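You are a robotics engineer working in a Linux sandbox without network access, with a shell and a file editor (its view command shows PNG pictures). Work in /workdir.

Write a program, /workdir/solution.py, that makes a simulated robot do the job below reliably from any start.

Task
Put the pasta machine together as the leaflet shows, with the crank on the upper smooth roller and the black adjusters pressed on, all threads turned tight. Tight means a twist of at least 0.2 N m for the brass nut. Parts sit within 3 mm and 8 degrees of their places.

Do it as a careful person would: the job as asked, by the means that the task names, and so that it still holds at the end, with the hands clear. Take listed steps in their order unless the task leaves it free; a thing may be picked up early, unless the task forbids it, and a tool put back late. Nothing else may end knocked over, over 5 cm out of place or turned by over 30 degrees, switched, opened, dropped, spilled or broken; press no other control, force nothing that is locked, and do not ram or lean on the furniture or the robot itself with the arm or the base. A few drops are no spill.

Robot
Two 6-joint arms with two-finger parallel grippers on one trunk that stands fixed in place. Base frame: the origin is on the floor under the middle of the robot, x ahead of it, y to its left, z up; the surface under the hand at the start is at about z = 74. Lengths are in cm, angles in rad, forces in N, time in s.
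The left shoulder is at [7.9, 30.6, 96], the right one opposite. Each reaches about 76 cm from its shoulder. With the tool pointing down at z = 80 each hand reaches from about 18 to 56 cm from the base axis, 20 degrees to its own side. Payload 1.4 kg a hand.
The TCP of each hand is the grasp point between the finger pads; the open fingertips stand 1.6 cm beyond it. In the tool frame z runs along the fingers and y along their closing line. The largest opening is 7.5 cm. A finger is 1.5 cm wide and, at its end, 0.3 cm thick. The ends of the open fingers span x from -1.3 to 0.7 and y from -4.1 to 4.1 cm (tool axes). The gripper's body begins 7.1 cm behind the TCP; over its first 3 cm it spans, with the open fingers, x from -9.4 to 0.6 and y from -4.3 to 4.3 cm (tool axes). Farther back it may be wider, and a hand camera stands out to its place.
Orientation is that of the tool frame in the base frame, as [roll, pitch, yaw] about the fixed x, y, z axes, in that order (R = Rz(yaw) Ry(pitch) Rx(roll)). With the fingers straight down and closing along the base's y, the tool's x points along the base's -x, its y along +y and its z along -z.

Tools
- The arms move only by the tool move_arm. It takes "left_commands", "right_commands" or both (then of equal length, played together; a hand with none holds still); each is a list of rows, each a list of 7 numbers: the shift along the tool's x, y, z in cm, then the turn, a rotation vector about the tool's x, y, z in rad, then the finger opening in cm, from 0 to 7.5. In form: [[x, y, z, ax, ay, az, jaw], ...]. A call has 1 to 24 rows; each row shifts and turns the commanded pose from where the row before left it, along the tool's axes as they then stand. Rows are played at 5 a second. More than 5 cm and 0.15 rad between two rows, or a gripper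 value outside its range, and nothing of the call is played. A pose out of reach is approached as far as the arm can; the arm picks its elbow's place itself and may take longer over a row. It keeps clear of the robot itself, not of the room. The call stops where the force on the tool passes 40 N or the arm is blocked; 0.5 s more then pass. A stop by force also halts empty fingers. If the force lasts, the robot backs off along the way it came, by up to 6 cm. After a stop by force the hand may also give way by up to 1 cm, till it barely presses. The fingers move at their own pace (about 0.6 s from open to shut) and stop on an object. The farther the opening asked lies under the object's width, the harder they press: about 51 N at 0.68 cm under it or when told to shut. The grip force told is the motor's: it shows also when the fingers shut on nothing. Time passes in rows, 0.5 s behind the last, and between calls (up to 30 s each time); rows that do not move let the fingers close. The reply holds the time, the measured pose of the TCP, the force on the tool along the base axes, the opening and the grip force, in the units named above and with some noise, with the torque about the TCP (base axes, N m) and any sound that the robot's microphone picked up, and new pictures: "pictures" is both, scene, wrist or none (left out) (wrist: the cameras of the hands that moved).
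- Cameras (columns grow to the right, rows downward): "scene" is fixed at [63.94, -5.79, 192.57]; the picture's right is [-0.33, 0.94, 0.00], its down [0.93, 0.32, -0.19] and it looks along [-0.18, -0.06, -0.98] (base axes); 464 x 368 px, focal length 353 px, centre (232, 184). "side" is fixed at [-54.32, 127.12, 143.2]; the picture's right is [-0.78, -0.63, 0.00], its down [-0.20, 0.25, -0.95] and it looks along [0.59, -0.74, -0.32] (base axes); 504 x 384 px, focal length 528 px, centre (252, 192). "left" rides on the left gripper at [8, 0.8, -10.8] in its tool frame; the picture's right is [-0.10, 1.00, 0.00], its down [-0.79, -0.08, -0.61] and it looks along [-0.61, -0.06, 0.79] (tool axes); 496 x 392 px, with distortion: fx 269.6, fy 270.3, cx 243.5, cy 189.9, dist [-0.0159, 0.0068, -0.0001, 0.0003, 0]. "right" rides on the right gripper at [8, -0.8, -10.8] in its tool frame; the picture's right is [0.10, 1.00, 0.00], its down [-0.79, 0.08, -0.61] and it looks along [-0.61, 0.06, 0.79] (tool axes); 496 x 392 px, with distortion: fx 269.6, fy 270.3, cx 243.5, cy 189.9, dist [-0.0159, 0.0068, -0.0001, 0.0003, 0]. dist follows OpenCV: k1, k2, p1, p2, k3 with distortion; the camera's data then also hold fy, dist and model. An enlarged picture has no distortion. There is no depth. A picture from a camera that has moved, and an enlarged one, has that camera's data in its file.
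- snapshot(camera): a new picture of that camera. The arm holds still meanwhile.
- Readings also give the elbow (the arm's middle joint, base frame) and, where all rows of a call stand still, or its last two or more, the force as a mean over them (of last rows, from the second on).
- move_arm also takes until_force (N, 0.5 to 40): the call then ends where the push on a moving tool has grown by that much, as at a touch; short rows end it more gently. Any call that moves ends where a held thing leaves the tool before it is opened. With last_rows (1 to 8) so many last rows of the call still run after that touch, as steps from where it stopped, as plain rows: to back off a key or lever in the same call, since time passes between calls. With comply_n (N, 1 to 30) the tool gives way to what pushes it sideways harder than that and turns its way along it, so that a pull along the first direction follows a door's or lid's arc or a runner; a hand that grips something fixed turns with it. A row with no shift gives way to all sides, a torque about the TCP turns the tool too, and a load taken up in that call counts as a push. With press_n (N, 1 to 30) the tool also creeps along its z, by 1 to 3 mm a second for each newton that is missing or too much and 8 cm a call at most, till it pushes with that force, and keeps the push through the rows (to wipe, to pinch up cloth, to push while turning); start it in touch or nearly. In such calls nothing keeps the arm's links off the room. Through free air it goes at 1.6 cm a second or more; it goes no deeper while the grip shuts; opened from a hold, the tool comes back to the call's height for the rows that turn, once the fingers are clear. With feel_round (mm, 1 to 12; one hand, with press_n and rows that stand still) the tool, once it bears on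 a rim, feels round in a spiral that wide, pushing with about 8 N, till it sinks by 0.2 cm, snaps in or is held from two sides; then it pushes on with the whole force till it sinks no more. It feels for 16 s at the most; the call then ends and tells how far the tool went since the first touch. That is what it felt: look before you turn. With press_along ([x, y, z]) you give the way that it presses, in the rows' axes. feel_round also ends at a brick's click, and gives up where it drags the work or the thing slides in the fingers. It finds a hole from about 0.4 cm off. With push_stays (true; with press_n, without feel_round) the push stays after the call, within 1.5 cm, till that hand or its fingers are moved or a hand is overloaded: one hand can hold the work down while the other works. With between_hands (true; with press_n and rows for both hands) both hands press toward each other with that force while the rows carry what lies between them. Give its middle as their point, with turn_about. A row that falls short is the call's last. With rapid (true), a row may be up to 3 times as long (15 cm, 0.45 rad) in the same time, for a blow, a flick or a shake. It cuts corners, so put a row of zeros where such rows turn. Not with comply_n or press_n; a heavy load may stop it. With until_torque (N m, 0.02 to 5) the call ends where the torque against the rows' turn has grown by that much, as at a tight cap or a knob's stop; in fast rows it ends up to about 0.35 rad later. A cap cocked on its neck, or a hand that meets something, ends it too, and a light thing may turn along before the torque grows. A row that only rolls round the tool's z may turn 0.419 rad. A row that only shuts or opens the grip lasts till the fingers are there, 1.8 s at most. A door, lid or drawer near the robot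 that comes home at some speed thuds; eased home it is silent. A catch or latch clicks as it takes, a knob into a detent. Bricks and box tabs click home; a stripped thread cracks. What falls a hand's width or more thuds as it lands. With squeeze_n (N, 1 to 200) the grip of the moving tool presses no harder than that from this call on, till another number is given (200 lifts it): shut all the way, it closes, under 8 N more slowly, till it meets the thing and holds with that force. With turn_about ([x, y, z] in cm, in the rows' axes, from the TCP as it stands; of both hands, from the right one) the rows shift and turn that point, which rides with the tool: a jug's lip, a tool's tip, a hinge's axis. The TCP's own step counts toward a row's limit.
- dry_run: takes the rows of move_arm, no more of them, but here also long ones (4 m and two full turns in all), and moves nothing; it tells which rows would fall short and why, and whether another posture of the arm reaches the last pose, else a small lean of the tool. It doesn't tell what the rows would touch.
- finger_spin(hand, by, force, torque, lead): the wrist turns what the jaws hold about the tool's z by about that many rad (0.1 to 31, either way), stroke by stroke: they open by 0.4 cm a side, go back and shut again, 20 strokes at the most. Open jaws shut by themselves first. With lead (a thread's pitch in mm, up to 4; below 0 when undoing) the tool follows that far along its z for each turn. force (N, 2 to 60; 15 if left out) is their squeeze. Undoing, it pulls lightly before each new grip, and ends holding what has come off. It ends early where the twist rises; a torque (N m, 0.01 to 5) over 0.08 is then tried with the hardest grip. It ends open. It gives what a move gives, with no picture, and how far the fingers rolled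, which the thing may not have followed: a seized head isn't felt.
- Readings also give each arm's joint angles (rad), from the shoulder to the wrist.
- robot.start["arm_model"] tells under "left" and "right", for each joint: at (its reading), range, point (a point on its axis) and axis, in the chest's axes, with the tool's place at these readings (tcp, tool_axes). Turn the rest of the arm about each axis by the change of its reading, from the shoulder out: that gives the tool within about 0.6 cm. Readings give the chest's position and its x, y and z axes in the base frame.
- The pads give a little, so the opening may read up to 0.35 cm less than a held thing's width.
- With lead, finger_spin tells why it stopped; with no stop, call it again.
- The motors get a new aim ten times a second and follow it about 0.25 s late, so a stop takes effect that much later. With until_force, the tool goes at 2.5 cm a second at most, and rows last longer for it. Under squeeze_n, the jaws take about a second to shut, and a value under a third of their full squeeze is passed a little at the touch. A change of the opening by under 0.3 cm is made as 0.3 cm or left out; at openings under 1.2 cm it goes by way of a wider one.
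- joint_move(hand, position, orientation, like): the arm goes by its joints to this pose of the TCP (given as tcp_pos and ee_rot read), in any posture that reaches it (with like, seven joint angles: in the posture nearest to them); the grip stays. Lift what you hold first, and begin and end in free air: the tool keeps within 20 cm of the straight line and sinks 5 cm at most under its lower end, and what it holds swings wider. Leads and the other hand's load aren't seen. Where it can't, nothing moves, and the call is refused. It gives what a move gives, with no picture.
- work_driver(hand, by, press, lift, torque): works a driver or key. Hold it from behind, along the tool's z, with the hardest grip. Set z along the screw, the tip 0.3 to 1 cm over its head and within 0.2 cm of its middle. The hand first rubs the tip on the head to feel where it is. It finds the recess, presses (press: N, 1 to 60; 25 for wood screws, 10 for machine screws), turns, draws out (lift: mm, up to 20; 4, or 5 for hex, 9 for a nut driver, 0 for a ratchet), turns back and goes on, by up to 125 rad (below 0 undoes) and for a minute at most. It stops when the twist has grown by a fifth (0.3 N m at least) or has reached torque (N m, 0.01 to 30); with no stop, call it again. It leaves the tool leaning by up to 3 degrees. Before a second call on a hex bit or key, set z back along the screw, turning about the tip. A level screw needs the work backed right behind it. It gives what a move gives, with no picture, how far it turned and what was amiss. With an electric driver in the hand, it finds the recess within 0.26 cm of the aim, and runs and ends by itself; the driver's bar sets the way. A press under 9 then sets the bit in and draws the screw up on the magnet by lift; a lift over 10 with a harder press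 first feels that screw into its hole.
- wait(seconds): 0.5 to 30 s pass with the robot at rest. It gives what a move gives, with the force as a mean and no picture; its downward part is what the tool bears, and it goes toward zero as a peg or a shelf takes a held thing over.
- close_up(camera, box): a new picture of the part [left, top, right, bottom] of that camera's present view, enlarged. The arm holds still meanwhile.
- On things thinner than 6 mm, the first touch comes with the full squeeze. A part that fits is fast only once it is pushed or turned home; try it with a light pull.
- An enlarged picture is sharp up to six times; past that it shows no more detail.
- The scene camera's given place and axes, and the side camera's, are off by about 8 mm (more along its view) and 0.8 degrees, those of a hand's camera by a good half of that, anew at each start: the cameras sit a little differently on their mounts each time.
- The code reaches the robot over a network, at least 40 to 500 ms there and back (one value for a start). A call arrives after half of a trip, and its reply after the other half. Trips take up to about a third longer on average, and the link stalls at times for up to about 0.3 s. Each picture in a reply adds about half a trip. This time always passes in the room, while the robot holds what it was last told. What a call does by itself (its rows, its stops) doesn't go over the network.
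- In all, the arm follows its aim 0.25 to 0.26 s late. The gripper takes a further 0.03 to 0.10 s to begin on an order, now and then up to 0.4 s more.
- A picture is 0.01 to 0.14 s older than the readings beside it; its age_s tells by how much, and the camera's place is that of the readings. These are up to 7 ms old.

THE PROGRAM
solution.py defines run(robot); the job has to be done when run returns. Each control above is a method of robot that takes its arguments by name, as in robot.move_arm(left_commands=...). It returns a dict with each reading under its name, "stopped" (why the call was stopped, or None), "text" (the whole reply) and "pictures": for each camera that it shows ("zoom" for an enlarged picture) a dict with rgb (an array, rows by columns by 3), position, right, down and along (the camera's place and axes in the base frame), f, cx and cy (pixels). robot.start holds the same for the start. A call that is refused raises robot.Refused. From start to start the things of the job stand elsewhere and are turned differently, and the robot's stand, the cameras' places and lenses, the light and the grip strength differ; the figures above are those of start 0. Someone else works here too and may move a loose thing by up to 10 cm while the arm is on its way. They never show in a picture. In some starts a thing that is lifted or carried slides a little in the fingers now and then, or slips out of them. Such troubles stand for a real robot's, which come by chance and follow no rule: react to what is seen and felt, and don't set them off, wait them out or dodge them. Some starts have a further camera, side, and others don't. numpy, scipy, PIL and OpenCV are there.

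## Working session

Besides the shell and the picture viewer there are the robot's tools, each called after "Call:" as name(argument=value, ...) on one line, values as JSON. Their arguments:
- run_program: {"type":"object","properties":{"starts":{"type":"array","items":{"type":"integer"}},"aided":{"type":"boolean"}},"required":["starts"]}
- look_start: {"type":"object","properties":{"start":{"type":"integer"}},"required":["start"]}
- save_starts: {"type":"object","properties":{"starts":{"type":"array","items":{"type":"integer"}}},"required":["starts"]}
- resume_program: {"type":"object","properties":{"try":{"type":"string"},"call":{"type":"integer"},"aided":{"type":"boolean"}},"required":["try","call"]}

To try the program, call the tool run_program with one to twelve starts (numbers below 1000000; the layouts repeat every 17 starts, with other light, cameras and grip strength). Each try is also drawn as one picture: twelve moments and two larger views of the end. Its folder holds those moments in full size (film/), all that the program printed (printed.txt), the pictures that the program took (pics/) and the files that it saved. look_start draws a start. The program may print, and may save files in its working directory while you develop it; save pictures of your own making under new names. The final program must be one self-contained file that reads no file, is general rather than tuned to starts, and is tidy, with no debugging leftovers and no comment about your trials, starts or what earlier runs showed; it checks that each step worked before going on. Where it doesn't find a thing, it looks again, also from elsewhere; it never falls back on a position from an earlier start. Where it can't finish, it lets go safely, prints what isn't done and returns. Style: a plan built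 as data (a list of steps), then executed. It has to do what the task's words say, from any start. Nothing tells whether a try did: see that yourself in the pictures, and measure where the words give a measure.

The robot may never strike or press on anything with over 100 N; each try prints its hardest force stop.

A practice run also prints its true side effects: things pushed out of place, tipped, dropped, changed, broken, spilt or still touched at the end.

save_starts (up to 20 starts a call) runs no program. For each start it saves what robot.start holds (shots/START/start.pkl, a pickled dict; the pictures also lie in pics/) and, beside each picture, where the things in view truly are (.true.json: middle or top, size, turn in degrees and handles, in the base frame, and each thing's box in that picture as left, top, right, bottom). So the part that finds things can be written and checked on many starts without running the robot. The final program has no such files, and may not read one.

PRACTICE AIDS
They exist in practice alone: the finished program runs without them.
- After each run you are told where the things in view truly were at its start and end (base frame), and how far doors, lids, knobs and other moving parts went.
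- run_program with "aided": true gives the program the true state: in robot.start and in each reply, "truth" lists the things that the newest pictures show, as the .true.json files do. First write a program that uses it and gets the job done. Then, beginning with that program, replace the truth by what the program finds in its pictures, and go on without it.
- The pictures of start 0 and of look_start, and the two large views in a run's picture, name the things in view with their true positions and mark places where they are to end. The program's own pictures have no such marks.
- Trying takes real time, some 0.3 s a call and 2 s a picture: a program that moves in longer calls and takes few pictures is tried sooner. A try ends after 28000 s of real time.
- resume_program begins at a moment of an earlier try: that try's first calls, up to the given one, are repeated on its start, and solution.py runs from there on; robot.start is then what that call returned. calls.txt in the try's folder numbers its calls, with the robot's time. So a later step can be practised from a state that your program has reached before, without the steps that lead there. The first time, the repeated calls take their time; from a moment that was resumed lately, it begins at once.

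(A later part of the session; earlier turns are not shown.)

```bash
cd /workdir; for s in 113 115 116; do echo "== $s"; ls runs/055_start$s | head -20 | tr '\n' ' '; echo; grep -E "TROUBLE|LOST|DROP|TEXT|POOR|STEP" runs/055_start$s/log.txt | cut -c1-200 | tail -70; done
```

```text
== 113
calls.txt film film.png log.txt ov pics printed.txt rec.pkl solution.py state_1036.pkl state_1073.pkl state_1161.pkl state_1215.pkl state_129.pkl state_19.pkl state_208.pkl state_234.pkl state_254.pkl state_272.pkl state_294.pkl 
c0 p0 t0 STEP find the parts
c19 p15 t10 STEP learn the errors of the arms
c47 p27 t97 STEP bring the base within reach
c73 p32 t154 TEXT ['stopped in row 17 (left hand): the held thing left the tool; the commanded pose is now the measured one'] None
c74 p32 t156 LOST slide block [39.34 48.28 76.89]
c74 p32 t156 TROUBLE the slide block slipped out of the fingers 
c129 p77 t201 STEP bring the base within reach
c208 p128 t338 STEP gather the far parts
c208 p128 t338 STEP fit the side frame at the crank end
c234 p135 t389 STEP fit the side frame at the guard end
c254 p139 t428 STEP fit the lower smooth roller
c272 p143 t465 STEP fit the lower ribbed roller
c294 p147 t510 STEP fit the upper smooth roller
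c315 p151 t556 STEP fit the upper ribbed roller
c336 p155 t601 STEP fit the rear slide block at the guard end
c354 p159 t637 STEP fit the rear slide block at the crank end
c388 p168 t704 STEP fit the front slide block at the guard end
c405 p172 t734 STEP fit the front slide block at the crank end
c463 p219 t802 TROUBLE the slide block is not where it was 
c515 p264 t843 STEP fit the front slide block at the crank end
c614 p322 t1006 STEP fit the top bar at the guard end
c635 p327 t1046 STEP fit the top bar at the crank end
c645 p328 t1066 TROUBLE the fingers missed the top bar 
c663 p343 t1076 STEP fit the top bar at the crank end
c672 p344 t1103 TEXT ['stopped in row 4 (right hand): the held thing left the tool; the commanded pose is now the measured one'] None
c673 p344 t1105 LOST top bar [ 41.4  -26.99  76.67]
c673 p344 t1105 TROUBLE the top bar slipped out of the fingers 
c703 p363 t1150 STEP fit the top bar at the crank end
c744 p371 t1240 STEP fit the brass nut at the guard end
c770 p376 t1288 STEP tighten the brass nut at the guard end
c883 p394 t1514 STEP fit the brass nut at the crank end
c924 p404 t1597 STEP tighten the brass nut at the crank end
c1036 p422 t1827 STEP fit the gear guard
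c1073 p429 t1903 STEP fit the adjuster at the guard end
c1099 p435 t1997 TEXT ['stopped in row 12 (right hand): the held thing left the tool; the commanded pose is now the measured one'] None
c1100 p435 t1999 LOST adjuster [ 42.73 -18.62  78.46]
c1100 p435 t1999 TROUBLE the adjuster slipped out of the fingers 
c1120 p450 t2012 STEP fit the adjuster at the guard end
c1157 p456 t2104 TEXT ['heard: snap'] 'snap'
c1161 p457 t2108 STEP press home the adjuster at the guard end
c1161 p457 t2108 STEP fit the adjuster at the crank end
c1210 p467 t2219 TEXT ['heard: snap'] 'snap'
c1215 p468 t2226 STEP press home the adjuster at the crank end
c1215 p468 t2226 STEP fit the crank
c1243 p473 t2289 TEXT ['stopped in row 6 (left hand): the held thing left the tool; the commanded pose is now the measured one'] None
c1244 p473 t2291 LOST crank [ 37.58 -17.66  93.42]
c1244 p473 t2291 TROUBLE the crank slipped out of the fingers 
c1264 p488 t2302 STEP fit the crank
c1275 p490 t2338 TEXT ['heard: thud, thud', 'stopped in row 6 (left hand): the held thing left the tool; the commanded pose is now the measured one'] 'thud, thud'
c1276 p490 t2339 LOST crank [ 34.21 -18.85  92.4 ]
c1276 p490 t2339 TROUBLE the crank slipped out of the fingers 
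c1342 p539 t2409 STEP fit the crank
c1440 p603 t2573 TROUBLE no crank is in sight 
c1502 p652 t2636 STEP fit the crank
c1580 p708 t2751 TROUBLE the crank is not where it was 
c1645 p757 t2819 STEP fit the crank
c1745 p822 t2974 TROUBLE no hand can get at the crank 
c1807 p871 t3046 STEP fit the crank
c1904 p935 t3192 TROUBLE no crank is in sight 
c1968 p984 t3256 STEP fit the crank
c2066 p1048 t3413 TROUBLE no crank is in sight 
c2129 p1097 t3476 STEP fit the crank
c2227 p1161 t3627 TROUBLE no crank is in sight 
== 115
calls.txt film film.png log.txt ov pics printed.txt rec.pkl solution.py state_125.pkl state_147.pkl state_17.pkl state_174.pkl state_193.pkl state_212.pkl state_252.pkl state_269.pkl state_301.pkl state_342.pkl state_47.pkl 
c0 p0 t0 STEP find the parts
c17 p13 t9 STEP learn the errors of the arms
c47 p25 t99 STEP bring the base within reach
c125 p50 t242 STEP gather the far parts
c125 p50 t242 STEP fit the side frame at the crank end
c147 p55 t286 STEP fit the side frame at the guard end
c174 p62 t330 STEP fit the lower smooth roller
c193 p66 t369 STEP fit the lower ribbed roller
c212 p70 t405 STEP fit the upper smooth roller
c252 p80 t478 STEP fit the upper ribbed roller
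c269 p84 t511 STEP fit the rear slide block at the guard end
c301 p91 t592 STEP fit the rear slide block at the crank end
c342 p101 t691 STEP fit the front slide block at the guard end
c354 p103 t742 TEXT ['stopped in row 10 (left hand): the held thing left the tool; the commanded pose is now the measured one'] None
c355 p103 t744 LOST slide block [51.38 48.36 77.46]
c355 p103 t744 TROUBLE the slide block slipped out of the fingers 
c403 p142 t779 STEP fit the front slide block at the guard end
c412 p145 t835 TROUBLE the slide block is not where it was 
c469 p188 t909 STEP fit the front slide block at the guard end
c477 p189 t931 TEXT ['stopped in row 4 (right hand): the held thing left the tool; the commanded pose is now the measured one'] None
c481 p189 t938 TROUBLE the fingers missed the slide block 
c540 p232 t1011 STEP fit the front slide block at the guard end
c612 p277 t1149 TROUBLE the fingers missed the slide block 
c669 p320 t1214 STEP fit the front slide block at the guard end
c765 p379 t1382 TROUBLE the slide block is not where it was 
c821 p422 t1445 STEP fit the front slide block at the guard end
c918 p482 t1624 TROUBLE the slide block is not where it was 
c976 p525 t1696 STEP fit the front slide block at the guard end
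c1076 p585 t1890 TROUBLE the slide block is not where it was 
c1136 p628 t1969 STEP fit the front slide block at the guard end
c1194 p672 t2051 TROUBLE the slide block is not where it was 
== 116
calls.txt film film.png log.txt ov pics printed.txt rec.pkl solution.py state_105.pkl state_122.pkl state_143.pkl state_16.pkl state_168.pkl state_189.pkl state_208.pkl state_43.pkl state_61.pkl view_16.pkl view_225.pkl 
c0 p0 t0 STEP find the parts
c16 p12 t7 STEP learn the errors of the arms
c43 p24 t79 STEP bring the base within reach
c105 p45 t191 STEP gather the far parts
c122 p48 t226 STEP fit the side frame at the crank end
c143 p52 t265 STEP fit the side frame at the guard end
c168 p57 t307 STEP fit the lower smooth roller
c189 p62 t346 STEP fit the lower ribbed roller
c208 p66 t379 STEP fit the upper smooth roller
c210 p67 t385 TROUBLE no hand can get at the smooth roller 
c225 p79 t394 STEP fit the upper smooth roller
c229 p80 t407 TROUBLE no hand can get at the smooth roller 
c255 p96 t449 STEP fit the upper smooth roller
c258 p97 t457 TROUBLE no hand can get at the smooth roller 
c283 p113 t500 STEP fit the upper smooth roller
c286 p114 t508 TROUBLE no hand can get at the smooth roller 
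c313 p130 t548 STEP fit the upper smooth roller
c316 p131 t558 TROUBLE no hand can get at the smooth roller 
c344 p147 t603 STEP fit the upper smooth roller
c347 p148 t612 TROUBLE no hand can get at the smooth roller 
c372 p164 t651 STEP fit the upper smooth roller
c375 p165 t660 TROUBLE no hand can get at the smooth roller 
c400 p181 t697 STEP fit the upper smooth roller
c404 p182 t707 TROUBLE no hand can get at the smooth roller 
```

```bash
cd /workdir; cat src/l_plan.py src/m_handle.py
```

```text
# ---------------------------------------------------------------- choosing hands, grips and places to regrip

STAND_OFF, RELEASE = 4.5, 0.6


class Station:
    """A place of a part, the way by which it comes or leaves, and what each hand's grips cost there.

    With a holder, the only grip is the one that this arm has on the part."""

    def __init__(self, world, thing, T, way=(0, 0, 2.5), final=False, watched=False, most_lean=math.pi, holder=None, fee=0.0):
        kind = thing.kind
        self.world, self.thing, self.way, self.final, self.watched, self.fee = world, thing, np.array(way, float), final, watched, fee
        self.grips = [Grip(inv(holder.grasp), holder.width, holder.gripped.slack, 0.0, holder.gripped.poor, None)] if holder else kind.grips
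        self.poses = T @ kind.twins[::max(1, len(kind.twins) // 36)]
        self.tools = self.poses[:, None] @ np.array([g.T for g in self.grips])
        flat = self.tools.reshape(-1, 4, 4)
        lean = np.arccos(np.clip(-flat[:, :3, 2] @ unit(way), -1, 1))
        self.openings = np.array([g.width + (RELEASE if final else g.slack) for g in self.grips])
        openings = np.tile(self.openings, len(self.poses))
        self.costs = np.full((2, len(flat)), np.inf)
        for h, arm in enumerate(world.arms.values()):
            chosen, margin = np.flatnonzero((flat[:, 2, 2] < 0.1) & (lean < most_lean) & (holder in (None, arm))), np.inf
            chosen = chosen[arm.lowest(flat[chosen], openings[chosen]) > world.level + 0.05]
            if watched:
                chosen = chosen[world.shows_machine(arm, flat[chosen] + pose(way) - np.eye(4))]
            for stage in (np.eye(4), shift(z=-STAND_OFF), None):
                tools = flat[chosen] + pose(way) - np.eye(4) if stage is None else flat[chosen] @ stage
                q, here, _ = arm.kin.solve(tools)
                margin = np.minimum(margin, here)
                good = margin > 0.02
                chosen, margin, q = chosen[good], margin[good], q[good]
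            stretch = np.maximum(0, 1.15 - q[:, 2]) ** 2 * (40 if final else 10)
            grazing = np.maximum(0, 0.42 - flat[chosen, 2, :3] @ unit(arm.mount[:3, 3])) ** 2 * 20 * kind.shape.radius * watched
            self.costs[h, chosen] = 0.35 / (margin + 0.02) + 0.6 * (q[:, 4] - QUARTER) ** 2 + 0.6 * lean[chosen] ** 2 + stretch + grazing
            for tool in [tool for hand, tool in world.letdowns if hand is arm]:
                unlike = np.linalg.norm(flat[:, :3, 3] - tool[:3, 3], axis=1) / 2 + np.linalg.norm(flat[:, :3, :3] - tool[:3, :3], axis=(1, 2))
                self.costs[h] += 8 * np.exp(-unlike ** 2)
        self.costs = self.costs.reshape(2, *self.tools.shape[:2]) + [np.inf if final and g.poor else 0 for g in self.grips]
        self.checked = np.zeros(self.costs.shape, bool)

    @property
    def best(self):
        """The cost of each hand and grip, with the part in its handiest turn."""
        return self.costs.min(1).ravel()

    def check(self, solids, entries):
        """Adds the price of tight room, or rules out what would touch something, for (hand, twin, grip) entries."""
        for h, opening in {(h, self.openings[g]) for h, _, g in entries}:
            t, g = np.array([(t, g) for hand, t, g in entries if hand == h and self.openings[g] == opening]).T
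            tools, arm = self.tools[t, g], self.world.arms[HANDS[h]]
            room = clearance(self.world, arm, tools, opening, solids)
            free = np.flatnonzero(room > 0.03)
            for share in (0.25, 0.6, 1.0) * bool(len(free)):
                backed, lifted = tools[free] @ shift(z=-share * STAND_OFF), tools[free] + pose(share * self.way) - np.eye(4)
                room[free] = np.minimum.reduce([room[free], clearance(self.world, arm, backed, opening, solids),
                                                clearance(self.world, arm, lifted, opening - RELEASE, solids)])
            eyes = (tools @ shift(z=-STAND_OFF) @ arm.mount)[:, :3, 3]
            blind = solids.hidden(apply(self.poses[0], self.thing.shape.centre), eyes) & (not self.final)
            self.costs[h, t, g] += np.where(room > 0.03, 0.6 / (np.maximum(room, 0) + 0.1) + 6 * blind, np.inf)
            self.checked[h, t, g] = True

    def confirm(self, solids, column):
        """Checks one hand and grip; tells whether its cost stands."""
        h, g = divmod(column, len(self.grips))
        t = self.costs[h, :, g].argmin()
        if self.checked[h, t, g]:
            above = lambda T: moved(T, self.way)
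            if self.watched and not self.world.sees_machine(self.world.arms[HANDS[h]], above(self.tools[t, g]), self.thing.shape,
                                                            above(self.poses[t]), self.grips[g].width):
                self.costs[h, t, g] = np.inf
            return bool(np.isfinite(self.costs[h, t, g]))
        open_ones = np.argwhere(np.isfinite(self.costs) & ~self.checked)
        order = np.argsort(self.costs[tuple(open_ones.T)] - 100 * ((open_ones[:, 0] == h) & (open_ones[:, 2] == g)))
        self.check(solids, open_ones[order[:40]].tolist())
        return False

    def least_cost(self, solids):
        """The cost of the best grip that works here."""
        prices = np.tile([g.cost for g in self.grips], 2)
        while np.isfinite(self.best.min()) and not self.confirm(solids, (self.best + prices).argmin()):
            pass
        return (self.best + prices).min()

    def is_open(self, solids):
        return np.isfinite(self.least_cost(solids))

    def choice(self, column):
        """The arm, the part's pose and the grip."""
        h, g = divmod(column, len(self.grips))
        return self.world.arms[HANDS[h]], self.poses[self.costs[h, :, g].argmin()], self.grips[g]


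class Floor(Chart):
    """For each point of the table, how far it is from all that stands there and from the table's edge."""

    def __init__(self, world, placed, reserved=()):
        free = np.zeros(self.SIZE, np.uint8)
        self.paint(free, world.outline, 1)
        for points in [apply(T, hull) for shape, T in placed for hull in shape.hulls] + list(reserved):
            self.paint(free, points, 0)
        self.free = ndimage.distance_transform_edt(free) * self.CELL

    def room(self, points):
        return self.read(self.free, points)


def free_spots(world, thing, spared=(), **options):
    """Stations on free patches of the table, in each way of resting and in many headings."""
    floor = Floor(world, world.placed([thing]), spared)
    grid = np.array([(x, y, 0) for x in np.arange(23, 60, 1.5) for y in np.arange(-48, 48.1, 1.5)])
    areas = np.digitize(grid[:, 1], (-25, -10, 0, 10, 25)) + 6 * (grid[:, 0] > 42)
    reach = np.min([np.linalg.norm(grid[:, :2] - arm.kin.root[:2], axis=1) for arm in world.arms.values()], 0)
    brink = 0.12 * np.maximum(0, 9 + 0.6 * thing.shape.radius - world.inland(grid)) ** 2
    spots = []
    usual = [rest for k, rest in enumerate(thing.kind.rests) if not (k and rest.fee)]
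    for rest in usual if thing.kind.rest_of(thing.T) in usual else thing.kind.rests:
        for yaw in np.arange(max(1, round(rest.turns / DEG / 30))) * 30 * DEG:
            T = turn(EZ, yaw) @ rest.down
            T = moved(T, (*-apply(T, thing.shape.centre)[:2], world.level))
            room = floor.room(grid[:, None] + apply(T, thing.shape.outline)).min(1)
            fees = np.where(room > 1.6, 4 / np.minimum(room + 1e-3, 6) + 0.03 * np.abs(reach - 38) + brink, np.inf)
            for area in range(12):
                k = np.where(areas == area, fees, np.inf).argmin()
                if areas[k] == area and np.isfinite(fees[k]):
                    spots.append(Station(world, thing, moved(T, grid[k]), fee=fees[k] + rest.fee, **options))
    return spots


def cheapest_chain(start, spots, goals, solids, hop=5.0):
    """Hops (from, column, to) that take a part from the start to a goal, by way of spots on the table if need be."""
    prices = np.tile([g.cost for g in start.grips], 2)
    stations = spots + goals
    table = np.array([s.best for s in stations])
    fees = np.array([s.fee for s in stations]) + hop
    for _ in range(400):
        leave, trail, best = (start.best + prices)[None], [], (np.inf, None)
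        for _ in range(4 if spots else 1):
            origin, cheapest = leave.argmin(0), leave.min(0)
            arrive = table + cheapest + fees[:, None]
            trail.append((origin, arrive.argmin(1)))
            total = arrive.min(1)
            k = len(spots) + total[len(spots):].argmin()
            if total[k] < best[0]:
                best = (total[k], k, len(trail))
            leave = total[:len(spots), None] + table[:len(spots)] + prices
        if best[1] is None:
            return None
        chain, k = [], best[1]
        for depth in reversed(range(best[2])):
            column = trail[depth][1][k]
            before = trail[depth][0][column]
            chain.insert(0, (stations[before] if depth else start, column, stations[k]))
            k = before
        sure = [s.confirm(solids, column) for a, column, b in chain for s in (a, b)]
        if all(sure):
            return chain
        for _, _, s in chain:
            table[stations.index(s)] = s.best
    return None


def plan_move(world, thing, goals, spared=()):
    """The hops for a loose thing; goals of None stands for any free spot."""
    solids = world.obstacles([thing])
    start = Station(world, thing, thing.T)
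    if not start.is_open(solids):
        return None
    if goals is None:
        return cheapest_chain(start, [], free_spots(world, thing, world.reserved() + list(spared)), solids)
    return cheapest_chain(start, [], goals, solids) or cheapest_chain(start, free_spots(world, thing), goals, solids)


def handiest(stations, solids):
    """The part's pose at the cheapest open one of these stations, or None."""
    while stations:
        station = min(stations, key=lambda s: s.best.min() + s.fee)
        if not np.isfinite(station.best.min()):
            break
        if station.confirm(solids, station.best.argmin()):
            return station.choice(station.best.argmin())[1]
    return None


def blocker_of(world, thing):
    """A part that keeps the hands from this one, or None."""
    near = sorted((t for t in world.loose() if t is not thing and t.kind.grips and t.shifts < 3), key=lambda t: np.linalg.norm(t.centre - thing.centre))
    is_open = lambda t, gone: Station(world, t, t.T).is_open(world.obstacles([t, *gone]))
    for count in (1, 2, 3):
        for group in itertools.combinations(near[:5], count):
            if is_open(thing, group):
                return next((t for t in group if is_open(t, ())), None)
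    return None
# ---------------------------------------------------------------- picking up and putting down

def look_at_held(world, arm, grasps=None, freedom=1.0, view=None):
    """Finds how the held thing sits in the fingers, searching more widely if it has slid."""
    view = view or world.close_up(arm, apply(arm.tool @ arm.grasp, arm.held.shape.corners), 1.5)
    poses, fits = [arm.tool @ grasp for grasp in grasps or [arm.grasp]], []
    for scale in (freedom, 3.0):
        cov = spread(scale * np.array([0.25, 0.1, 0.25]), scale * np.array([2.0, 4.0, 2.0]), arm.tool)
        fits.append(world.sight_held(arm, view, poses, cov, arm.tool[:3, 3]))
        if fits[0].support > 0.62:
            break
    best = fits[-1] if fits[-1].support > fits[0].support + 0.06 else fits[0]
    if best.support > 0.35:
        arm.hold = inv(view.T) @ best.T
    return best.support


def refute(world, thing):
    world.forget(thing)
    world.refuted += [(thing.kind, thing.sighted_at), (thing.kind, thing.centre)]


def examine(world, thing):
    """Places a loose thing anew by a look from above, or else strikes it out."""
    thing.examined, arm = True, arm_beside(world, thing.centre)
    look_from_elsewhere(world, arm, apply(thing.T, thing.shape.outline), [thing])
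    if not world.sight_thing(arm, thing):
        refute(world, thing)
        raise Trouble(f"the {thing.kind.name} is not where it was")


def arm_beside(world, point):
    """The arm on whose side a point lies, with the other one out of its way."""
    return use(world, min(world.arms.values(), key=lambda arm: np.linalg.norm(arm.kin.root - point)))


def search_closely(world, kind):
    """Looks for a missing part with the hands' cameras: in and round the machine, where one fell, and then all over the table."""
    patch = np.array([(x, y, 1.0) for x in np.linspace(-7, 7, 6) for y in np.linspace(-7, 7, 6)])
    places = [apply(world.machine, (x, 0, 1.2)) for x in (0, 0, -13, 13)] + world.drops.get(kind, [])[-1:]
    for place in places + [(x, y, world.level) for y in (-40, -20, 0, 20, 40, -57, 57) for x in (38, 58)]:
        points = patch + place
        if world.on_table(points.mean(0)):
            arm = arm_beside(world, points.mean(0))
            look_from_elsewhere(world, arm, points[world.obstacles().distance(points) > 0.3])
            if world.scan(arm, kind, points.mean(0)):
                return


def close_fingers(arm, width):
    jaws = [width + 0.25, width - 0.2, 0.0, 0.0] if width > 1.2 else [0.0, 0.0]
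    arm.jaw = 0.0
    arm.play([[0, 0, 0, 0, 0, 0, min(jaw, WIDEST)] for jaw in jaws])


def pick(world, arm, thing, T, grip):
    """Takes a loose thing; gives False, with the hand still empty, if another grip is due.

    A grip that comes to nothing stays on the list of letdowns, which makes it dearer from then on."""
    kind, planned = thing.kind, T @ grip.T
    world.letdowns.append((arm, planned))
    try:
        travel(world, arm, planned @ shift(z=-STAND_OFF), grip.width + grip.slack, rest=2)
    except NoWay:
        return False
    if not world.sight_thing(arm, thing):
        examine(world, thing)
        return False
    T = kind.twin_nearest(thing.T, T)
    tool = T @ grip.T
    distance, angle = gap(tool, planned)
    room = clearance(world, arm, tool, grip.width + grip.slack, world.obstacles([thing]))[0]
    trace("pick", arm.hand, kind.name, "off %.2f %.1f room %.2f margin %.2f" % (distance, angle / DEG, room, arm.kin.margin(tool)[0]))
    if distance > 1.5 or angle > 12 * DEG:
        world.letdowns.pop()
        return False
    if arm.kin.margin(tool)[0] < 0 or room < -0.1:
        return False
    if arm.reach(tool @ shift(z=-2.2), 0.25) > 0.8:
        return False
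    if arm.reach(tool, 0.2, tries=2) > 0.45 and arm.reach(tool, 0.4, tries=4) > 0.55:
        trace("POOR: pick miss", arm.miss(tool))
        arm.glide(tool @ shift(z=-STAND_OFF), 1.2, free=False)
        return False
    slip = inv(arm.tool) @ tool
    trace("closing", slip[:3, 3])
    slip = pose(slip[:3, 3] * (1, 0, 1), rot(rotvec(slip) * EY))
    close_fingers(arm, grip.width)
    if arm.width < max(0.25, 0.6 * grip.width - 0.2) or arm.width > grip.width + 1.2:
        let_go(world, arm, grip.width + grip.slack + 0.5)
        raise Trouble(f"the fingers missed the {kind.name}")
    world.letdowns.pop()
    grasps = [slip @ inv(grip.settled), slip @ inv(grip.T)]
    arm.held, arm.hold, arm.load, arm.gripped = thing, inv(arm.mount) @ grasps[0], kind.weight, grip
    arm.glide(moved(arm.tool, (0, 0, 2.8)), 0.9, rest=2)
    check_hold(world, arm)
    support = look_at_held(world, arm, grasps[:1 + grip.poor])
    if support < 0.76 and kind.shape.radius < 2.5 and is_turned_over(world, arm, support):
        trace("POOR: TURNED OVER")
        thing.T = tool @ arm.grasp
        put_away(world, arm)
    return bool(arm.held)


def is_turned_over(world, arm, support):
    """Whether a small part fits the picture of the fingers much better with another side up."""
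    hold, centre = arm.hold, pose(arm.held.shape.centre)
    grasps = [arm.grasp @ centre @ turn(axis, k * QUARTER) @ inv(centre) for axis in (EX, EY) for k in (1, 2, 3)]
    if look_at_held(world, arm, grasps) < support + 0.1:
        arm.hold = hold
    return arm.hold is not hold


class Slipped(Trouble):
    """A part has left the fingers."""


def lose(world, arm):
    """Notes that the held thing has fallen; gives its name."""
    thing, arm.held, arm.load = arm.held, None, 0.0
    trace("LOST", thing.kind.name, apply(arm.tool @ arm.grasp, thing.shape.centre))
    world.forget(thing)
    world.fallen.add(thing.kind)
    world.drops.setdefault(thing.kind, []).append((*arm.tool[:2, 3], world.level))
    return thing.kind.name


def check_hold(world, arm):
    if arm.held and arm.width < 0.25:
        raise Slipped(f"the {lose(world, arm)} slipped out of the fingers")


def let_go(world, arm, opening):
    """Takes the strain off the arm, opens the fingers and draws them straight back."""
    arm.relax()
    arm.held, arm.load = None, 0.0
    arm.grip(opening)
    arm.glide(arm.tool @ shift(z=-STAND_OFF), 1.2, free=False)


def put_down(world, arm, T):
    """Stands the held thing on the table, at T or a twin of it."""
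    thing = arm.held
    tools = T @ thing.kind.twins @ inv(arm.grasp)
    room = np.minimum(arm.kin.margin(tools), 0.3) - 0.1 * np.arccos(-tools[:, 2, 2].clip(-1, 1))
    tool = thing.kind.twin_nearest(T, T) @ inv(arm.grasp) if arm.kin.margin(T @ inv(arm.grasp))[0] > 0.02 else tools[room.argmax()]
    travel(world, arm, moved(tool, (0, 0, 2.5)))
    check_hold(world, arm)
    look_at_held(world, arm, freedom=0.5)
    tool = thing.kind.twin_nearest(T, tool @ arm.grasp) @ inv(arm.grasp)
    arm.glide(moved(tool, (0, 0, 0.5)), 1.0)
    arm.load = 0.0
    arm.glide(moved(tool, (0, 0, -0.45)), 0.35, free=False, rest=2)
    landed = arm.tool @ arm.grasp
    trace("put", thing.kind.name, landed[:3, 3] - T[:3, 3])
    thing.T, thing.cov = moved(landed, (0, 0, world.level - apply(landed, thing.shape.corners)[:, 2].min())), spread((0.2, 0.2, 0.1), 2)
    thing.fell, thing.score = False, 1.0
    let_go(world, arm, arm.width + max(1.0, arm.gripped.slack))


def put_away(world, arm):
    """Stands the held thing on any free spot, or else back where it was taken from."""
    for spared in (world.reserved(), ()):
        T = handiest(free_spots(world, arm.held, spared, holder=arm), world.obstacles())
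        if T is not None:
            break
    put_down(world, use(world, arm), arm.held.T if T is None else T)


def use(world, arm):
    """Gets the other arm out of the way."""
    park(world, arm.partner)
    return arm


def set_aside(world, thing, spared=()):
    """Moves a loose part to a free spot within easy reach, after any that are in the way."""
    thing.shifts += 1
    for _ in range(6):
        chain = plan_move(world, thing, None, spared)
        if chain is None:
            make_room(world, [thing])
            continue
        start, column, spot = chain[0]
        arm, T, grip = start.choice(column)
        if pick(world, use(world, arm), thing, T, grip):
            return put_down(world, arm, spot.choice(column)[1])
    raise Trouble(f"no grip works for the {thing.kind.name}")


def make_room(world, things):
    """Takes away a part that keeps the hands from one of these; a doubtful one is first looked at from close by."""
    for thing in things:
        if not thing.examined and (thing.fell or thing.score < 0.75):
            return examine(world, thing)
        blocker = blocker_of(world, thing)
        if blocker:
            return set_aside(world, blocker, [thing.centre + [(x, y, 0) for x in (-16, 8) for y in (-12, 12)]])
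    for thing in [t for t in things if t.score < 0.7]:
        refute(world, thing)
    raise Trouble(f"no hand can get at the {things[0].kind.name}")
```

```bash
cd /workdir; cat src/n_job.py src/o_run.py src/k_motion.py
```

```text
# ---------------------------------------------------------------- getting the table ready

def look_over_table(world):
    """Surveys the table, and again with the arms parked otherwise while parts are missing."""
    unseen = clear_the_view(world, False)
    world.survey()
    for _ in range(2):
        if world.unfound() and unseen.any():
            unseen &= clear_the_view(world, unseen)
            world.survey()


def learn_arms(world, looks=6):
    for arm in world.arms.values():
        calibrate(world, arm, looks)


def swept_by(world, T):
    """The patch of table over which the base slides to this pose."""
    plate = BASE.shape.hulls[0]
    return np.vstack([apply(between(world.machine, T, s), plate) for s in (0, 0.5, 1)])


def in_the_way(world, T, things):
    patch = cv2.convexHull(swept_by(world, T)[:, :2].astype(np.float32))
    depth = lambda t: max(cv2.pointPolygonTest(patch, p[:2].tolist(), True) for p in apply(t.T, t.shape.outline))
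    return [t for t in things if depth(t) > -1.6]


def rod_reach(world, T):
    """How far the farther rod is from the shoulder on its side."""
    rods = apply(T, [(-ROD, 0, 0), (ROD, 0, 0)])[:, :2]
    return max(np.linalg.norm(rods - arm.kin.root[:2], axis=1).min() for arm in world.arms.values())


def choose_berth(world):
    """A place for the base where a hand can stand straight over each rod, with little in the way."""
    racks, parts = [t for t in world.loose() if not t.kind.grips], [t for t in world.loose() if t.kind.grips]
    floor = Floor(world, [(t.shape, t.T) for t in racks])
    facing = math.copysign(QUARTER, heading(world.machine))
    places = [pose((x, y, world.level), rot(EZ * (facing + a * DEG))) for x in range(37, 47, 2) for y in np.arange(-9, 10, 1.5) for a in (-12, -6, 0, 6, 12)]

    def price(T):
        room = floor.room(apply(T, BASE.shape.outline)).min()
        return (20 * len(in_the_way(world, T, racks)) + len(in_the_way(world, T, parts)) + 6 / (room + 0.1)
                + 0.6 * max(0, rod_reach(world, T) - 41) + 0.4 * max(0, 14 - world.inland(T[:3, 3])[0]) + 0.05 * abs(wrap(heading(T) - facing)) / DEG)

    return min((T for T in places if rod_reach(world, T) < 44.5), key=price)


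def slide_base(world):
    """Takes the base by its two rods and slides it to its berth."""
    base = Thing(Sighting(BASE, world.machine, None, 1.0))
    ends = [Station(world, base, T, way=(0, 0, 0.1)) for T in (world.machine, world.berth)]
    obstacles = [world.obstacles(), Solids([(BASE.shape, world.berth)])]
    holds = {}
    for h, arm in enumerate(world.arms.values()):
        own = np.array([apply(world.machine, g.T[:3, 3])[1] * arm.kin.side < world.machine[1, 3] * arm.kin.side for g in BASE.grips])
        for end, solids in zip(ends, obstacles):
            end.check(solids, [(h, 0, g) for g in np.flatnonzero(own & np.isfinite(end.costs[h, 0]))])
        costs = np.where(own, ends[0].costs[h, 0] + ends[1].costs[h, 0], np.inf)
        if not np.isfinite(costs.min()):
            raise Trouble(f"the {arm.hand} hand cannot get at the base")
        holds[arm] = BASE.grips[costs.argmin()].T
    for arm, hold in holds.items():
        travel(world, arm, world.machine @ hold @ shift(z=-STAND_OFF), 3.5, rest=2)
        look_at_machine(world, arm)
        arm.reach(world.machine @ hold, 0.3, tries=2)
    for arm in holds:
        close_fingers(arm, 0.8)
        if arm.width < 0.3:
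            raise Trouble(f"the {arm.hand} hand missed its rod")
    rods = {arm: apply(inv(arm.tool), apply(world.machine @ hold, (0, 0, 0))) for arm, hold in holds.items()}
    holds = {arm: inv(world.machine) @ arm.tool for arm in holds}
    now, pull = world.machine, dict.fromkeys(holds, 0.0)
    for _ in range(4):
        count = math.ceil(gap(now, world.berth)[0] / 0.7 + 12 * gap(now, world.berth)[1]) + 2
        rows = {}
        for arm, hold in holds.items():
            path = arm.kin.solve(np.array([between(now, world.berth, (k + 1) / count) @ hold for k in range(count)]))[0]
            pull[arm] += 2.5
            way = (world.berth @ hold - now @ hold)[:3, 3]
            rows[arm] = arm.rows(arm.aims(path, pull[arm] * way / max(1.0, np.linalg.norm(way)))[0])
        play_together(rows)
        now = pose_from_pair([apply(hold, rods[arm]) for arm, hold in holds.items()], [apply(arm.tool, rods[arm]) for arm in holds], world.level)
        trace("slide", now[:3, 3], heading(now) / DEG, [arm.reply[arm.hand + "_wrist_force"] for arm in holds])
        if gap(now, world.berth)[0] < 0.8 and gap(now, world.berth)[1] < 3 * DEG:
            break
    world.calibration.machine = now
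    world.calibration.loosen(0.6, 2)
    for arm in holds:
        arm.relax()
    for arm in holds:
        let_go(world, arm, 3.5)
    world.berth = None


def pose_from_pair(own, found, level):
    """The pose on the table that takes two points of a body to where they were found."""
    angle = lambda pair: math.atan2(*(pair[1] - pair[0])[1::-1])
    R = rot(EZ * (angle(found) - angle(own)))
    return pose((*(np.mean(found, 0) - R @ np.mean(own, 0))[:2], level), R)


def bring_base_near(world):
    for _ in range(3):
        if rod_reach(world, world.machine) < 45:
            return
        world.berth = choose_berth(world)
        trace("berth", world.berth[:3, 3], heading(world.berth) / DEG)
        for thing in in_the_way(world, world.berth, [t for t in world.loose() if t.kind.grips]):
            set_aside(world, thing)
        checkpoint(world, "cleared")
        slide_base(world)
        look_over_table(world)
        learn_arms(world, 2)
    raise Trouble("the base does not come within reach")


def gather(world):
    """Fetches forward the parts that the growing machine would cut off from the hands, or leave only bad grips on."""
    for thing in [t for t in world.loose() if t.kind.grips and t.kind is not FRAME and t.score > 0.6]:
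        last = max(k for k, seat in enumerate(SEATS) if seat.kind is thing.kind)
        gone = {seat.kind for seat in SEATS[:last]} - {thing.kind}
        built = [(seat.kind.shape, world.machine @ seat.T) for seat in SEATS[:last]]
        cost = lambda more: Station(world, thing, thing.T).least_cost(world.obstacles([thing] + [t for t in world.loose() if t.kind in gone], more))
        later = cost(built)
        if later > 7 and later > cost([]) + 1.5:
            set_aside(world, thing)
# ---------------------------------------------------------------- the plan

class Step:
    def __init__(self, goal, action, seat=None):
        self.goal, self.action, self.seat = goal, action, seat

    def take(self, world):
        self.action(world, *([self.seat] if self.seat else []))


def make_plan():
    fastenings = {NUT: ("tighten", tighten), ADJUSTER: ("press home", press_home), CRANK: ("settle", settle_crank)}
    plan = [Step("find the parts", look_over_table),
            Step("learn the errors of the arms", learn_arms),
            Step("bring the base within reach", bring_base_near),
            Step("gather the far parts", gather)]
    for seat in SEATS:
        plan.append(Step(f"fit {seat.name}", install, seat))
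        if seat.kind in fastenings:
            verb, action = fastenings[seat.kind]
            plan.append(Step(f"{verb} {seat.name}", action, seat))
    return plan + [Step("draw the hands back", draw_back)]


def draw_back(world):
    for arm in world.arms.values():
        park(world, arm)


def get_clear(world):
    """Takes the strain off the arms, and empty fingers away from whatever they touch."""
    reply = world.robot.wait(seconds=0.5)
    for arm in world.arms.values():
        arm.note(reply)
        if arm.held and arm.width < 0.25:
            lose(world, arm)
        room = clearance(world, arm, arm.tool, arm.width, world.obstacles())[0]
        if not arm.held and room < 0.5:
            let_go(world, arm, max(arm.jaw, arm.width + RELEASE))
        elif arm.adrift and room < 2:
            arm.glide(moved(arm.tool, (0, 0, 3)), 0.9, free=False)


def give_up(world, left):
    """Puts down what the hands hold, draws them back and says what is not done."""
    try:
        get_clear(world)
        for arm in world.arms.values():
            if arm.held:
                put_away(world, arm)
        draw_back(world)
    except Exception as trouble:
        print(f"while letting go: {trouble}")
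    print("not done: " + "; ".join(step.goal for step in left))


def recover(world, step, setbacks):
    """Gets ready for another try: at first with a held part still in hand, later from fresh looks at table and machine."""
    get_clear(world)
    holders = [arm for arm in world.arms.values() if arm.held]
    if not holders or setbacks > 1 or step.action is not install:
        for arm in holders:
            put_away(world, arm)
        look_over_table(world)
    if setbacks > 1:
        for hand in HANDS:
            world.calibration.unsettle(hand)
        learn_arms(world, 2)


MOST_SETBACKS = 8


def run(robot):
    world, plan = World(robot), make_plan()
    carry_out(world, plan, set())


def carry_out(world, plan, done):
    setbacks, upset = dict.fromkeys(plan, 0), False
    while left := [step for step in plan if step not in done or step.seat not in (None, *world.filled)]:
        step = left[0]
        done -= set(left)
        if setbacks[step] == MOST_SETBACKS:
            return give_up(world, left)
        try:
            if upset:
                recover(world, step, setbacks[step])
                upset = False
                continue
            trace("STEP", step.goal)
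            step.take(world)
            done.add(step)
            checkpoint(world, [plan.index(s) for s in done])
        except Exception as trouble:
            print(f"{step.goal}: {trouble}")
            trace("TROUBLE", trouble, "" if isinstance(trouble, Trouble) else traceback.format_exc())
            setbacks[step] += 1
            upset = True
    print("the pasta machine is put together")
# ---------------------------------------------------------------- moving about without touching anything

def clearance(world, arm, tools, opening, solids, carried=None):
    """For each tool pose the least distance from arm, hand and carried points to table, things and the other arm."""
    tools = np.reshape(tools, (-1, 4, 4))
    centres, radii = arm.balls(tools, opening)
    own = np.inf
    if carried is not None:
        points = carried @ tools[:, :3, :3].transpose(0, 2, 1) + tools[:, None, :3, 3]
        own = np.linalg.norm(points[:, :, None] - centres[:, None, radii == LINK_RADIUS][:, :, :5], axis=3).min((1, 2)) - LINK_RADIUS - 1
        centres, radii = np.concatenate([centres, points], 1), np.concatenate([radii, np.full(len(carried), 0.3)])
    right, left = world.sides
    room = np.minimum.reduce([centres[..., 2] - world.level, centres[..., 1] - right, left - centres[..., 1]]) - radii
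    small = radii < 2
    for chosen, within in ((small, 4.5), (~small, 8.0)):
        points = centres[:, chosen].reshape(-1, 3)
        distance = solids.distance(points, within).reshape(len(tools), -1) - radii[chosen]
        room[:, chosen] = np.minimum(room[:, chosen], distance)
    return np.minimum(room.min(1), own)


def arm_room(arm, tools):
    other = arm.partner
    mine, radii = arm.balls(tools, arm.width)
    theirs, sizes = other.balls(other.tool, other.width)
    a, b = radii > 1.1, sizes > 1.1
    apart = np.linalg.norm(mine[:, a, None] - theirs[0, b], axis=3) - radii[a, None] - sizes[b]
    return apart.min((1, 2))


def joint_path(arm, corners, pace=1.0):
    """Joint angles row by row along straight pieces, gentle at both ends."""
    dense = np.vstack([np.linspace(a, b, 12, endpoint=False) for a, b in zip(corners, corners[1:])] + [corners[-1]])
    poses = [arm.kin.forward(q) for q in dense]
    rows = np.cumsum([0] + [max(d / 3.6, a / 0.125, 1e-9) for d, a in map(gap, poses, poses[1:])]) / pace
    ease = np.array([0.25, 0.85])
    marks = np.concatenate([ease, np.linspace(0.85, rows[-1] - 0.85, math.ceil(rows[-1] - 1.7) + 1)[1:-1], rows[-1] - ease[::-1], rows[-1:]]) \
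        if rows[-1] > 2.2 else rows[-1] * np.array([0.15, 0.5, 0.85, 1])
    return np.stack([np.interp(marks, rows, column) for column in dense.T], 1)


def route(world, arm, goal, opening, inland=None):
    """Corners in joint space of a way to the goal that keeps clear of everything, or None.

    With inland, a held part stays that far inside the table's edge, or as far as it is at the ends of the way."""
    start, end = arm.q, arm.kin.solve(goal)[0][0]
    solids = world.obstacles()
    carried = apply(arm.grasp, arm.held.shape.outline) if arm.held else None
    room = lambda tools: np.minimum(clearance(world, arm, tools, opening, solids, carried), arm_room(arm, tools) - 2)
    ends = np.array([arm.tool, goal])
    slack = room(ends) - 0.25
    depth = lambda tools: world.inland((tools @ arm.grasp @ pose(arm.held.shape.centre))[:, :3, 3]).min()
    inland = inland and min(inland, depth(ends) - 1.5)

    def drawn_off(q, back, height):
        T = arm.kin.forward(q) @ shift(z=-back)
        straight, margin, _ = arm.kin.solve(np.array([moved(T, (0, 0, height)), T]))
        if margin[0] > 0.03 or margin[1] < 0:
            return np.clip(straight[0], *arm.kin.limits.T)
        return straight[1] - np.eye(6)[1] * height / max(30.0, np.linalg.norm(T[:2, 3] - arm.kin.root[:2]))

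    def is_clear(a, b, gain=0.08):
        """Whether a straight piece has room, which has to grow by gain with the distance from the way's ends."""
        length = np.abs(b - a) @ (50, 50, 40, 25, 20, 10)
        fine = np.array([d / length for d in (0.35, 0.7, 1.1, 1.6, 2.8, 4.5) if d < length / 2])
        shares = np.concatenate([np.linspace(0, 1, min(2 + int(length / 2), 45)), fine, 1 - fine])
        tools = np.array([arm.kin.forward(a + s * (b - a)) for s in shares])
        away = np.linalg.norm(tools[:, None, :3, 3] - ends[:, :3, 3], axis=2)
        return (inland is None or depth(tools) > inland) and (room(tools) >= np.minimum(2.0, (slack + gain * away).min(1))).all()

    def ways_out(q):
        """Lists of corners that lead from an end of the way into open air, each with its length."""
        ways = []
        for back in (0, 3, 7):
            way = [q, drawn_off(q, back, 0)][:1 + bool(back)]
            if len(way) == 1 or is_clear(*way):
                ways.append((1.5 * back, way))
                for height in (4, 8, 13, 19, 26):
                    way = way + [drawn_off(q, back, height)]
                    if not is_clear(*way[-2:]):
                        break
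                    ways.append((1.5 * back + height, way))
        return ways

    if is_clear(start, end, 0.4):
        return [start, end]
    pairs = sorted(itertools.product(ways_out(start), ways_out(end)), key=lambda pair: pair[0][0] + pair[1][0])
    for gain, ((_, out), (_, back)) in itertools.product((0.4, 0.08), pairs[:25] + pairs[25::5]):
        if is_clear(out[-1], back[-1], gain):
            return out + back[::-1]
    middle = arm.kin.solve(tool_pose(arm.kin.root + ((36, 0, 6) if inland else (26, 0, 8)), 0, 0.3))[0][0]
    halves = []
    for q in (start, end):
        via = np.concatenate([q[:1], middle[1:]])
        halves.append(next((way + [via] for _, way in sorted(ways_out(q), key=lambda item: item[0]) if is_clear(way[-1], via)), None))
    return halves[0] + halves[1][::-1] if all(halves) and is_clear(halves[0][-1], halves[1][-1]) else None


def travel(world, arm, goal, opening=None, rest=1):
    """Takes the hand to a pose through free air; the other arm makes way if it has to."""
    opening = arm.jaw if opening is None else opening
    wide = arm.width if arm.held else max(opening, arm.width)
    steady(world, arm)
    find_way = lambda: arm.held and route(world, arm, goal, wide, 9.0) or route(world, arm, goal, wide)
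    corners = find_way() if arm_room(arm, goal)[0] > 4 or is_parked(arm.partner) else None
    if corners is None and not is_parked(arm.partner):
        park(world, arm.partner)
        corners = find_way()
    if corners is None:
        world.letdowns.append((arm, goal))
    arm.jaw = float(min(opening, WIDEST))
    go_along(world, arm, corners, rest)


class NoWay(Trouble):
    """No route keeps clear of everything."""


def go_along(world, arm, corners, rest=1):
    if corners is None:
        raise NoWay(f"the {arm.hand} arm finds no free way")
    arrived = arm.follow(joint_path(arm, corners), rest=rest)
    check_hold(world, arm)
    if not arrived:
        raise Trouble(f"the {arm.hand} arm was stopped on its way")
    steady(world, arm)


def steady(world, arm):
    """Gives an arm whose commanded pose is in doubt a known one, if it has room for that."""
    carried = apply(arm.grasp, arm.held.shape.outline) if arm.held else None
    if (arm.adrift or arm.calls > 16) and clearance(world, arm, arm.tool, arm.width, world.obstacles(), carried)[0] > 1.2:
        arm.anchor()
        check_hold(world, arm)


def parking_poses(arm):
    """Poses with the hand drawn in high beside its shoulder."""
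    outward = -arm.kin.side
    places = ((0.2, 18), (0.7, 18), (-0.5, 18), (-1.0, 16), (-1.45, 15))
    return [tool_pose(arm.kin.root + (radius * math.cos(a), outward * radius * math.sin(a), 4), outward * a, 0.1) for a, radius in places]


def is_parked(arm):
    return gap(arm.tool, parking_poses(arm)[0])[0] < 3


def park(world, arm):
    if not is_parked(arm):
        steady(world, arm)
        go_along(world, arm, route(world, arm, parking_poses(arm)[0], arm.width))


def clear_the_view(world, unseen):
    """Parks both arms where they hide least from the scene camera, above all of what is unseen; gives what they hide."""
    view = world.expected_view()
    weight = (world.work_area(view) & ~world.work_area(view, 22)) * (1 + 20 * unseen)
    for arm in world.arms.values():
        poses = parking_poses(arm)
        hidden = [(world.arm_mask(view, [(arm, T)]) * weight).sum() + 30 * k for k, T in enumerate(poses)]
        travel(world, arm, poses[np.argmin(hidden + 1e9 * (arm_room(arm, np.array(poses)) < 8))])
    return world.arm_mask(view, [(arm, arm.tool) for arm in world.arms.values()])


def viewing_poses(world, arm, target, count, near=20, far=36):
    """Random tool poses, well clear of everything, from which the hand's camera sees the target."""
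    random = np.random.default_rng(int(arm.reply["time"]))
    sight, tools = arm.mount[:3, :3] @ unit((0, -0.3, 1)), []
    towards = math.atan2(*(target - arm.kin.root)[1::-1])
    for _ in range(count):
        R = tool_pose((0, 0, 0), towards + random.uniform(-1.7, 1.7), random.uniform(-0.7, 0.9), random.uniform(-0.7, 0.7))[:3, :3]
        if (R @ sight)[2] < -0.5:
            tools.append(pose(target - random.uniform(near, far) * R @ sight - R @ arm.mount[:3, 3], R))
    tools = np.array(tools)
    q, margin, _ = arm.kin.solve(tools)
    tools = tools[(margin > 0.15) & (np.abs(q[:, 4] - QUARTER) < 1.0) & (tools[:, 2, 3] > world.level + 14)]
    return tools[np.minimum(clearance(world, arm, tools, arm.width, world.obstacles()), arm_room(arm, tools) - 3) > 2.9] if len(tools) else tools


def look_at_machine(world, arm):
    """Places the machine by a picture of a hand's camera, or else of the scene's."""
    border = 1.0 + 3 * world.calibration.doubt(arm) if arm else 8.0
    return world.sight_machine(arm, world.close_up(arm, apply(world.machine, BASE.shape.corners), border))


def confirm_machine(world, arm):
    if not look_at_machine(world, arm):
        raise Trouble("the machine is not where it was")


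def look_from_elsewhere(world, arm, points, but=()):
    """Takes the hand to a nearby pose from which its camera has a free view of some points from another side."""
    target, solids = points.mean(0), world.obstacles(but)
    tools = next((found for far in (26, 45) if len(found := viewing_poses(world, arm, target, 400, 16, far))), None)
    if tools is None:
        raise Trouble(f"the {arm.hand} hand finds no place to look from")
    eyes = (tools @ arm.mount)[:, :3, 3]
    sides = np.array([unit(eye - target) @ unit(arm.camera[:3, 3] - target) for eye in eyes])
    hidden = np.array([solids.hidden(eye, points) for eye in eyes])
    costs = np.abs(arm.kin.solve(tools)[0] - arm.q).max(1) + 3 * (sides > 0.9) - (eyes[:, 2] - target[2]) / 20 + 6 * hidden.mean(1)
    travel(world, arm, tools[costs.argmin()], rest=2)


def calibrate(world, arm, looks):
    """Looks at the machine from the poses that tell most about the arm's errors."""
    calibration = world.calibration
    park(world, arm.partner)
    tools = list(viewing_poses(world, arm, apply(world.machine, (-1.8, 0, 3)), 500))
    good = 0
    for _ in range(2 * looks):
        def worth(T):
            q = arm.kin.solve(T)[0][0]
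            rows = calibration.hand_rows(arm.hand, arm.kin, q, arm.kin.holding_torque(q), T @ arm.mount)
            return np.linalg.slogdet(calibration.expect(rows) + spread(0.05, 0.1))[1] - 0.5 * np.abs(q - arm.q).max()
        if good == looks or not tools:
            break
        travel(world, arm, tools.pop(int(np.argmax([worth(T) for T in tools]))), rest=2)
        good += look_at_machine(world, arm)
    if good < looks - 1:
        raise Trouble(f"the {arm.hand} hand's camera does not make out the machine")
```

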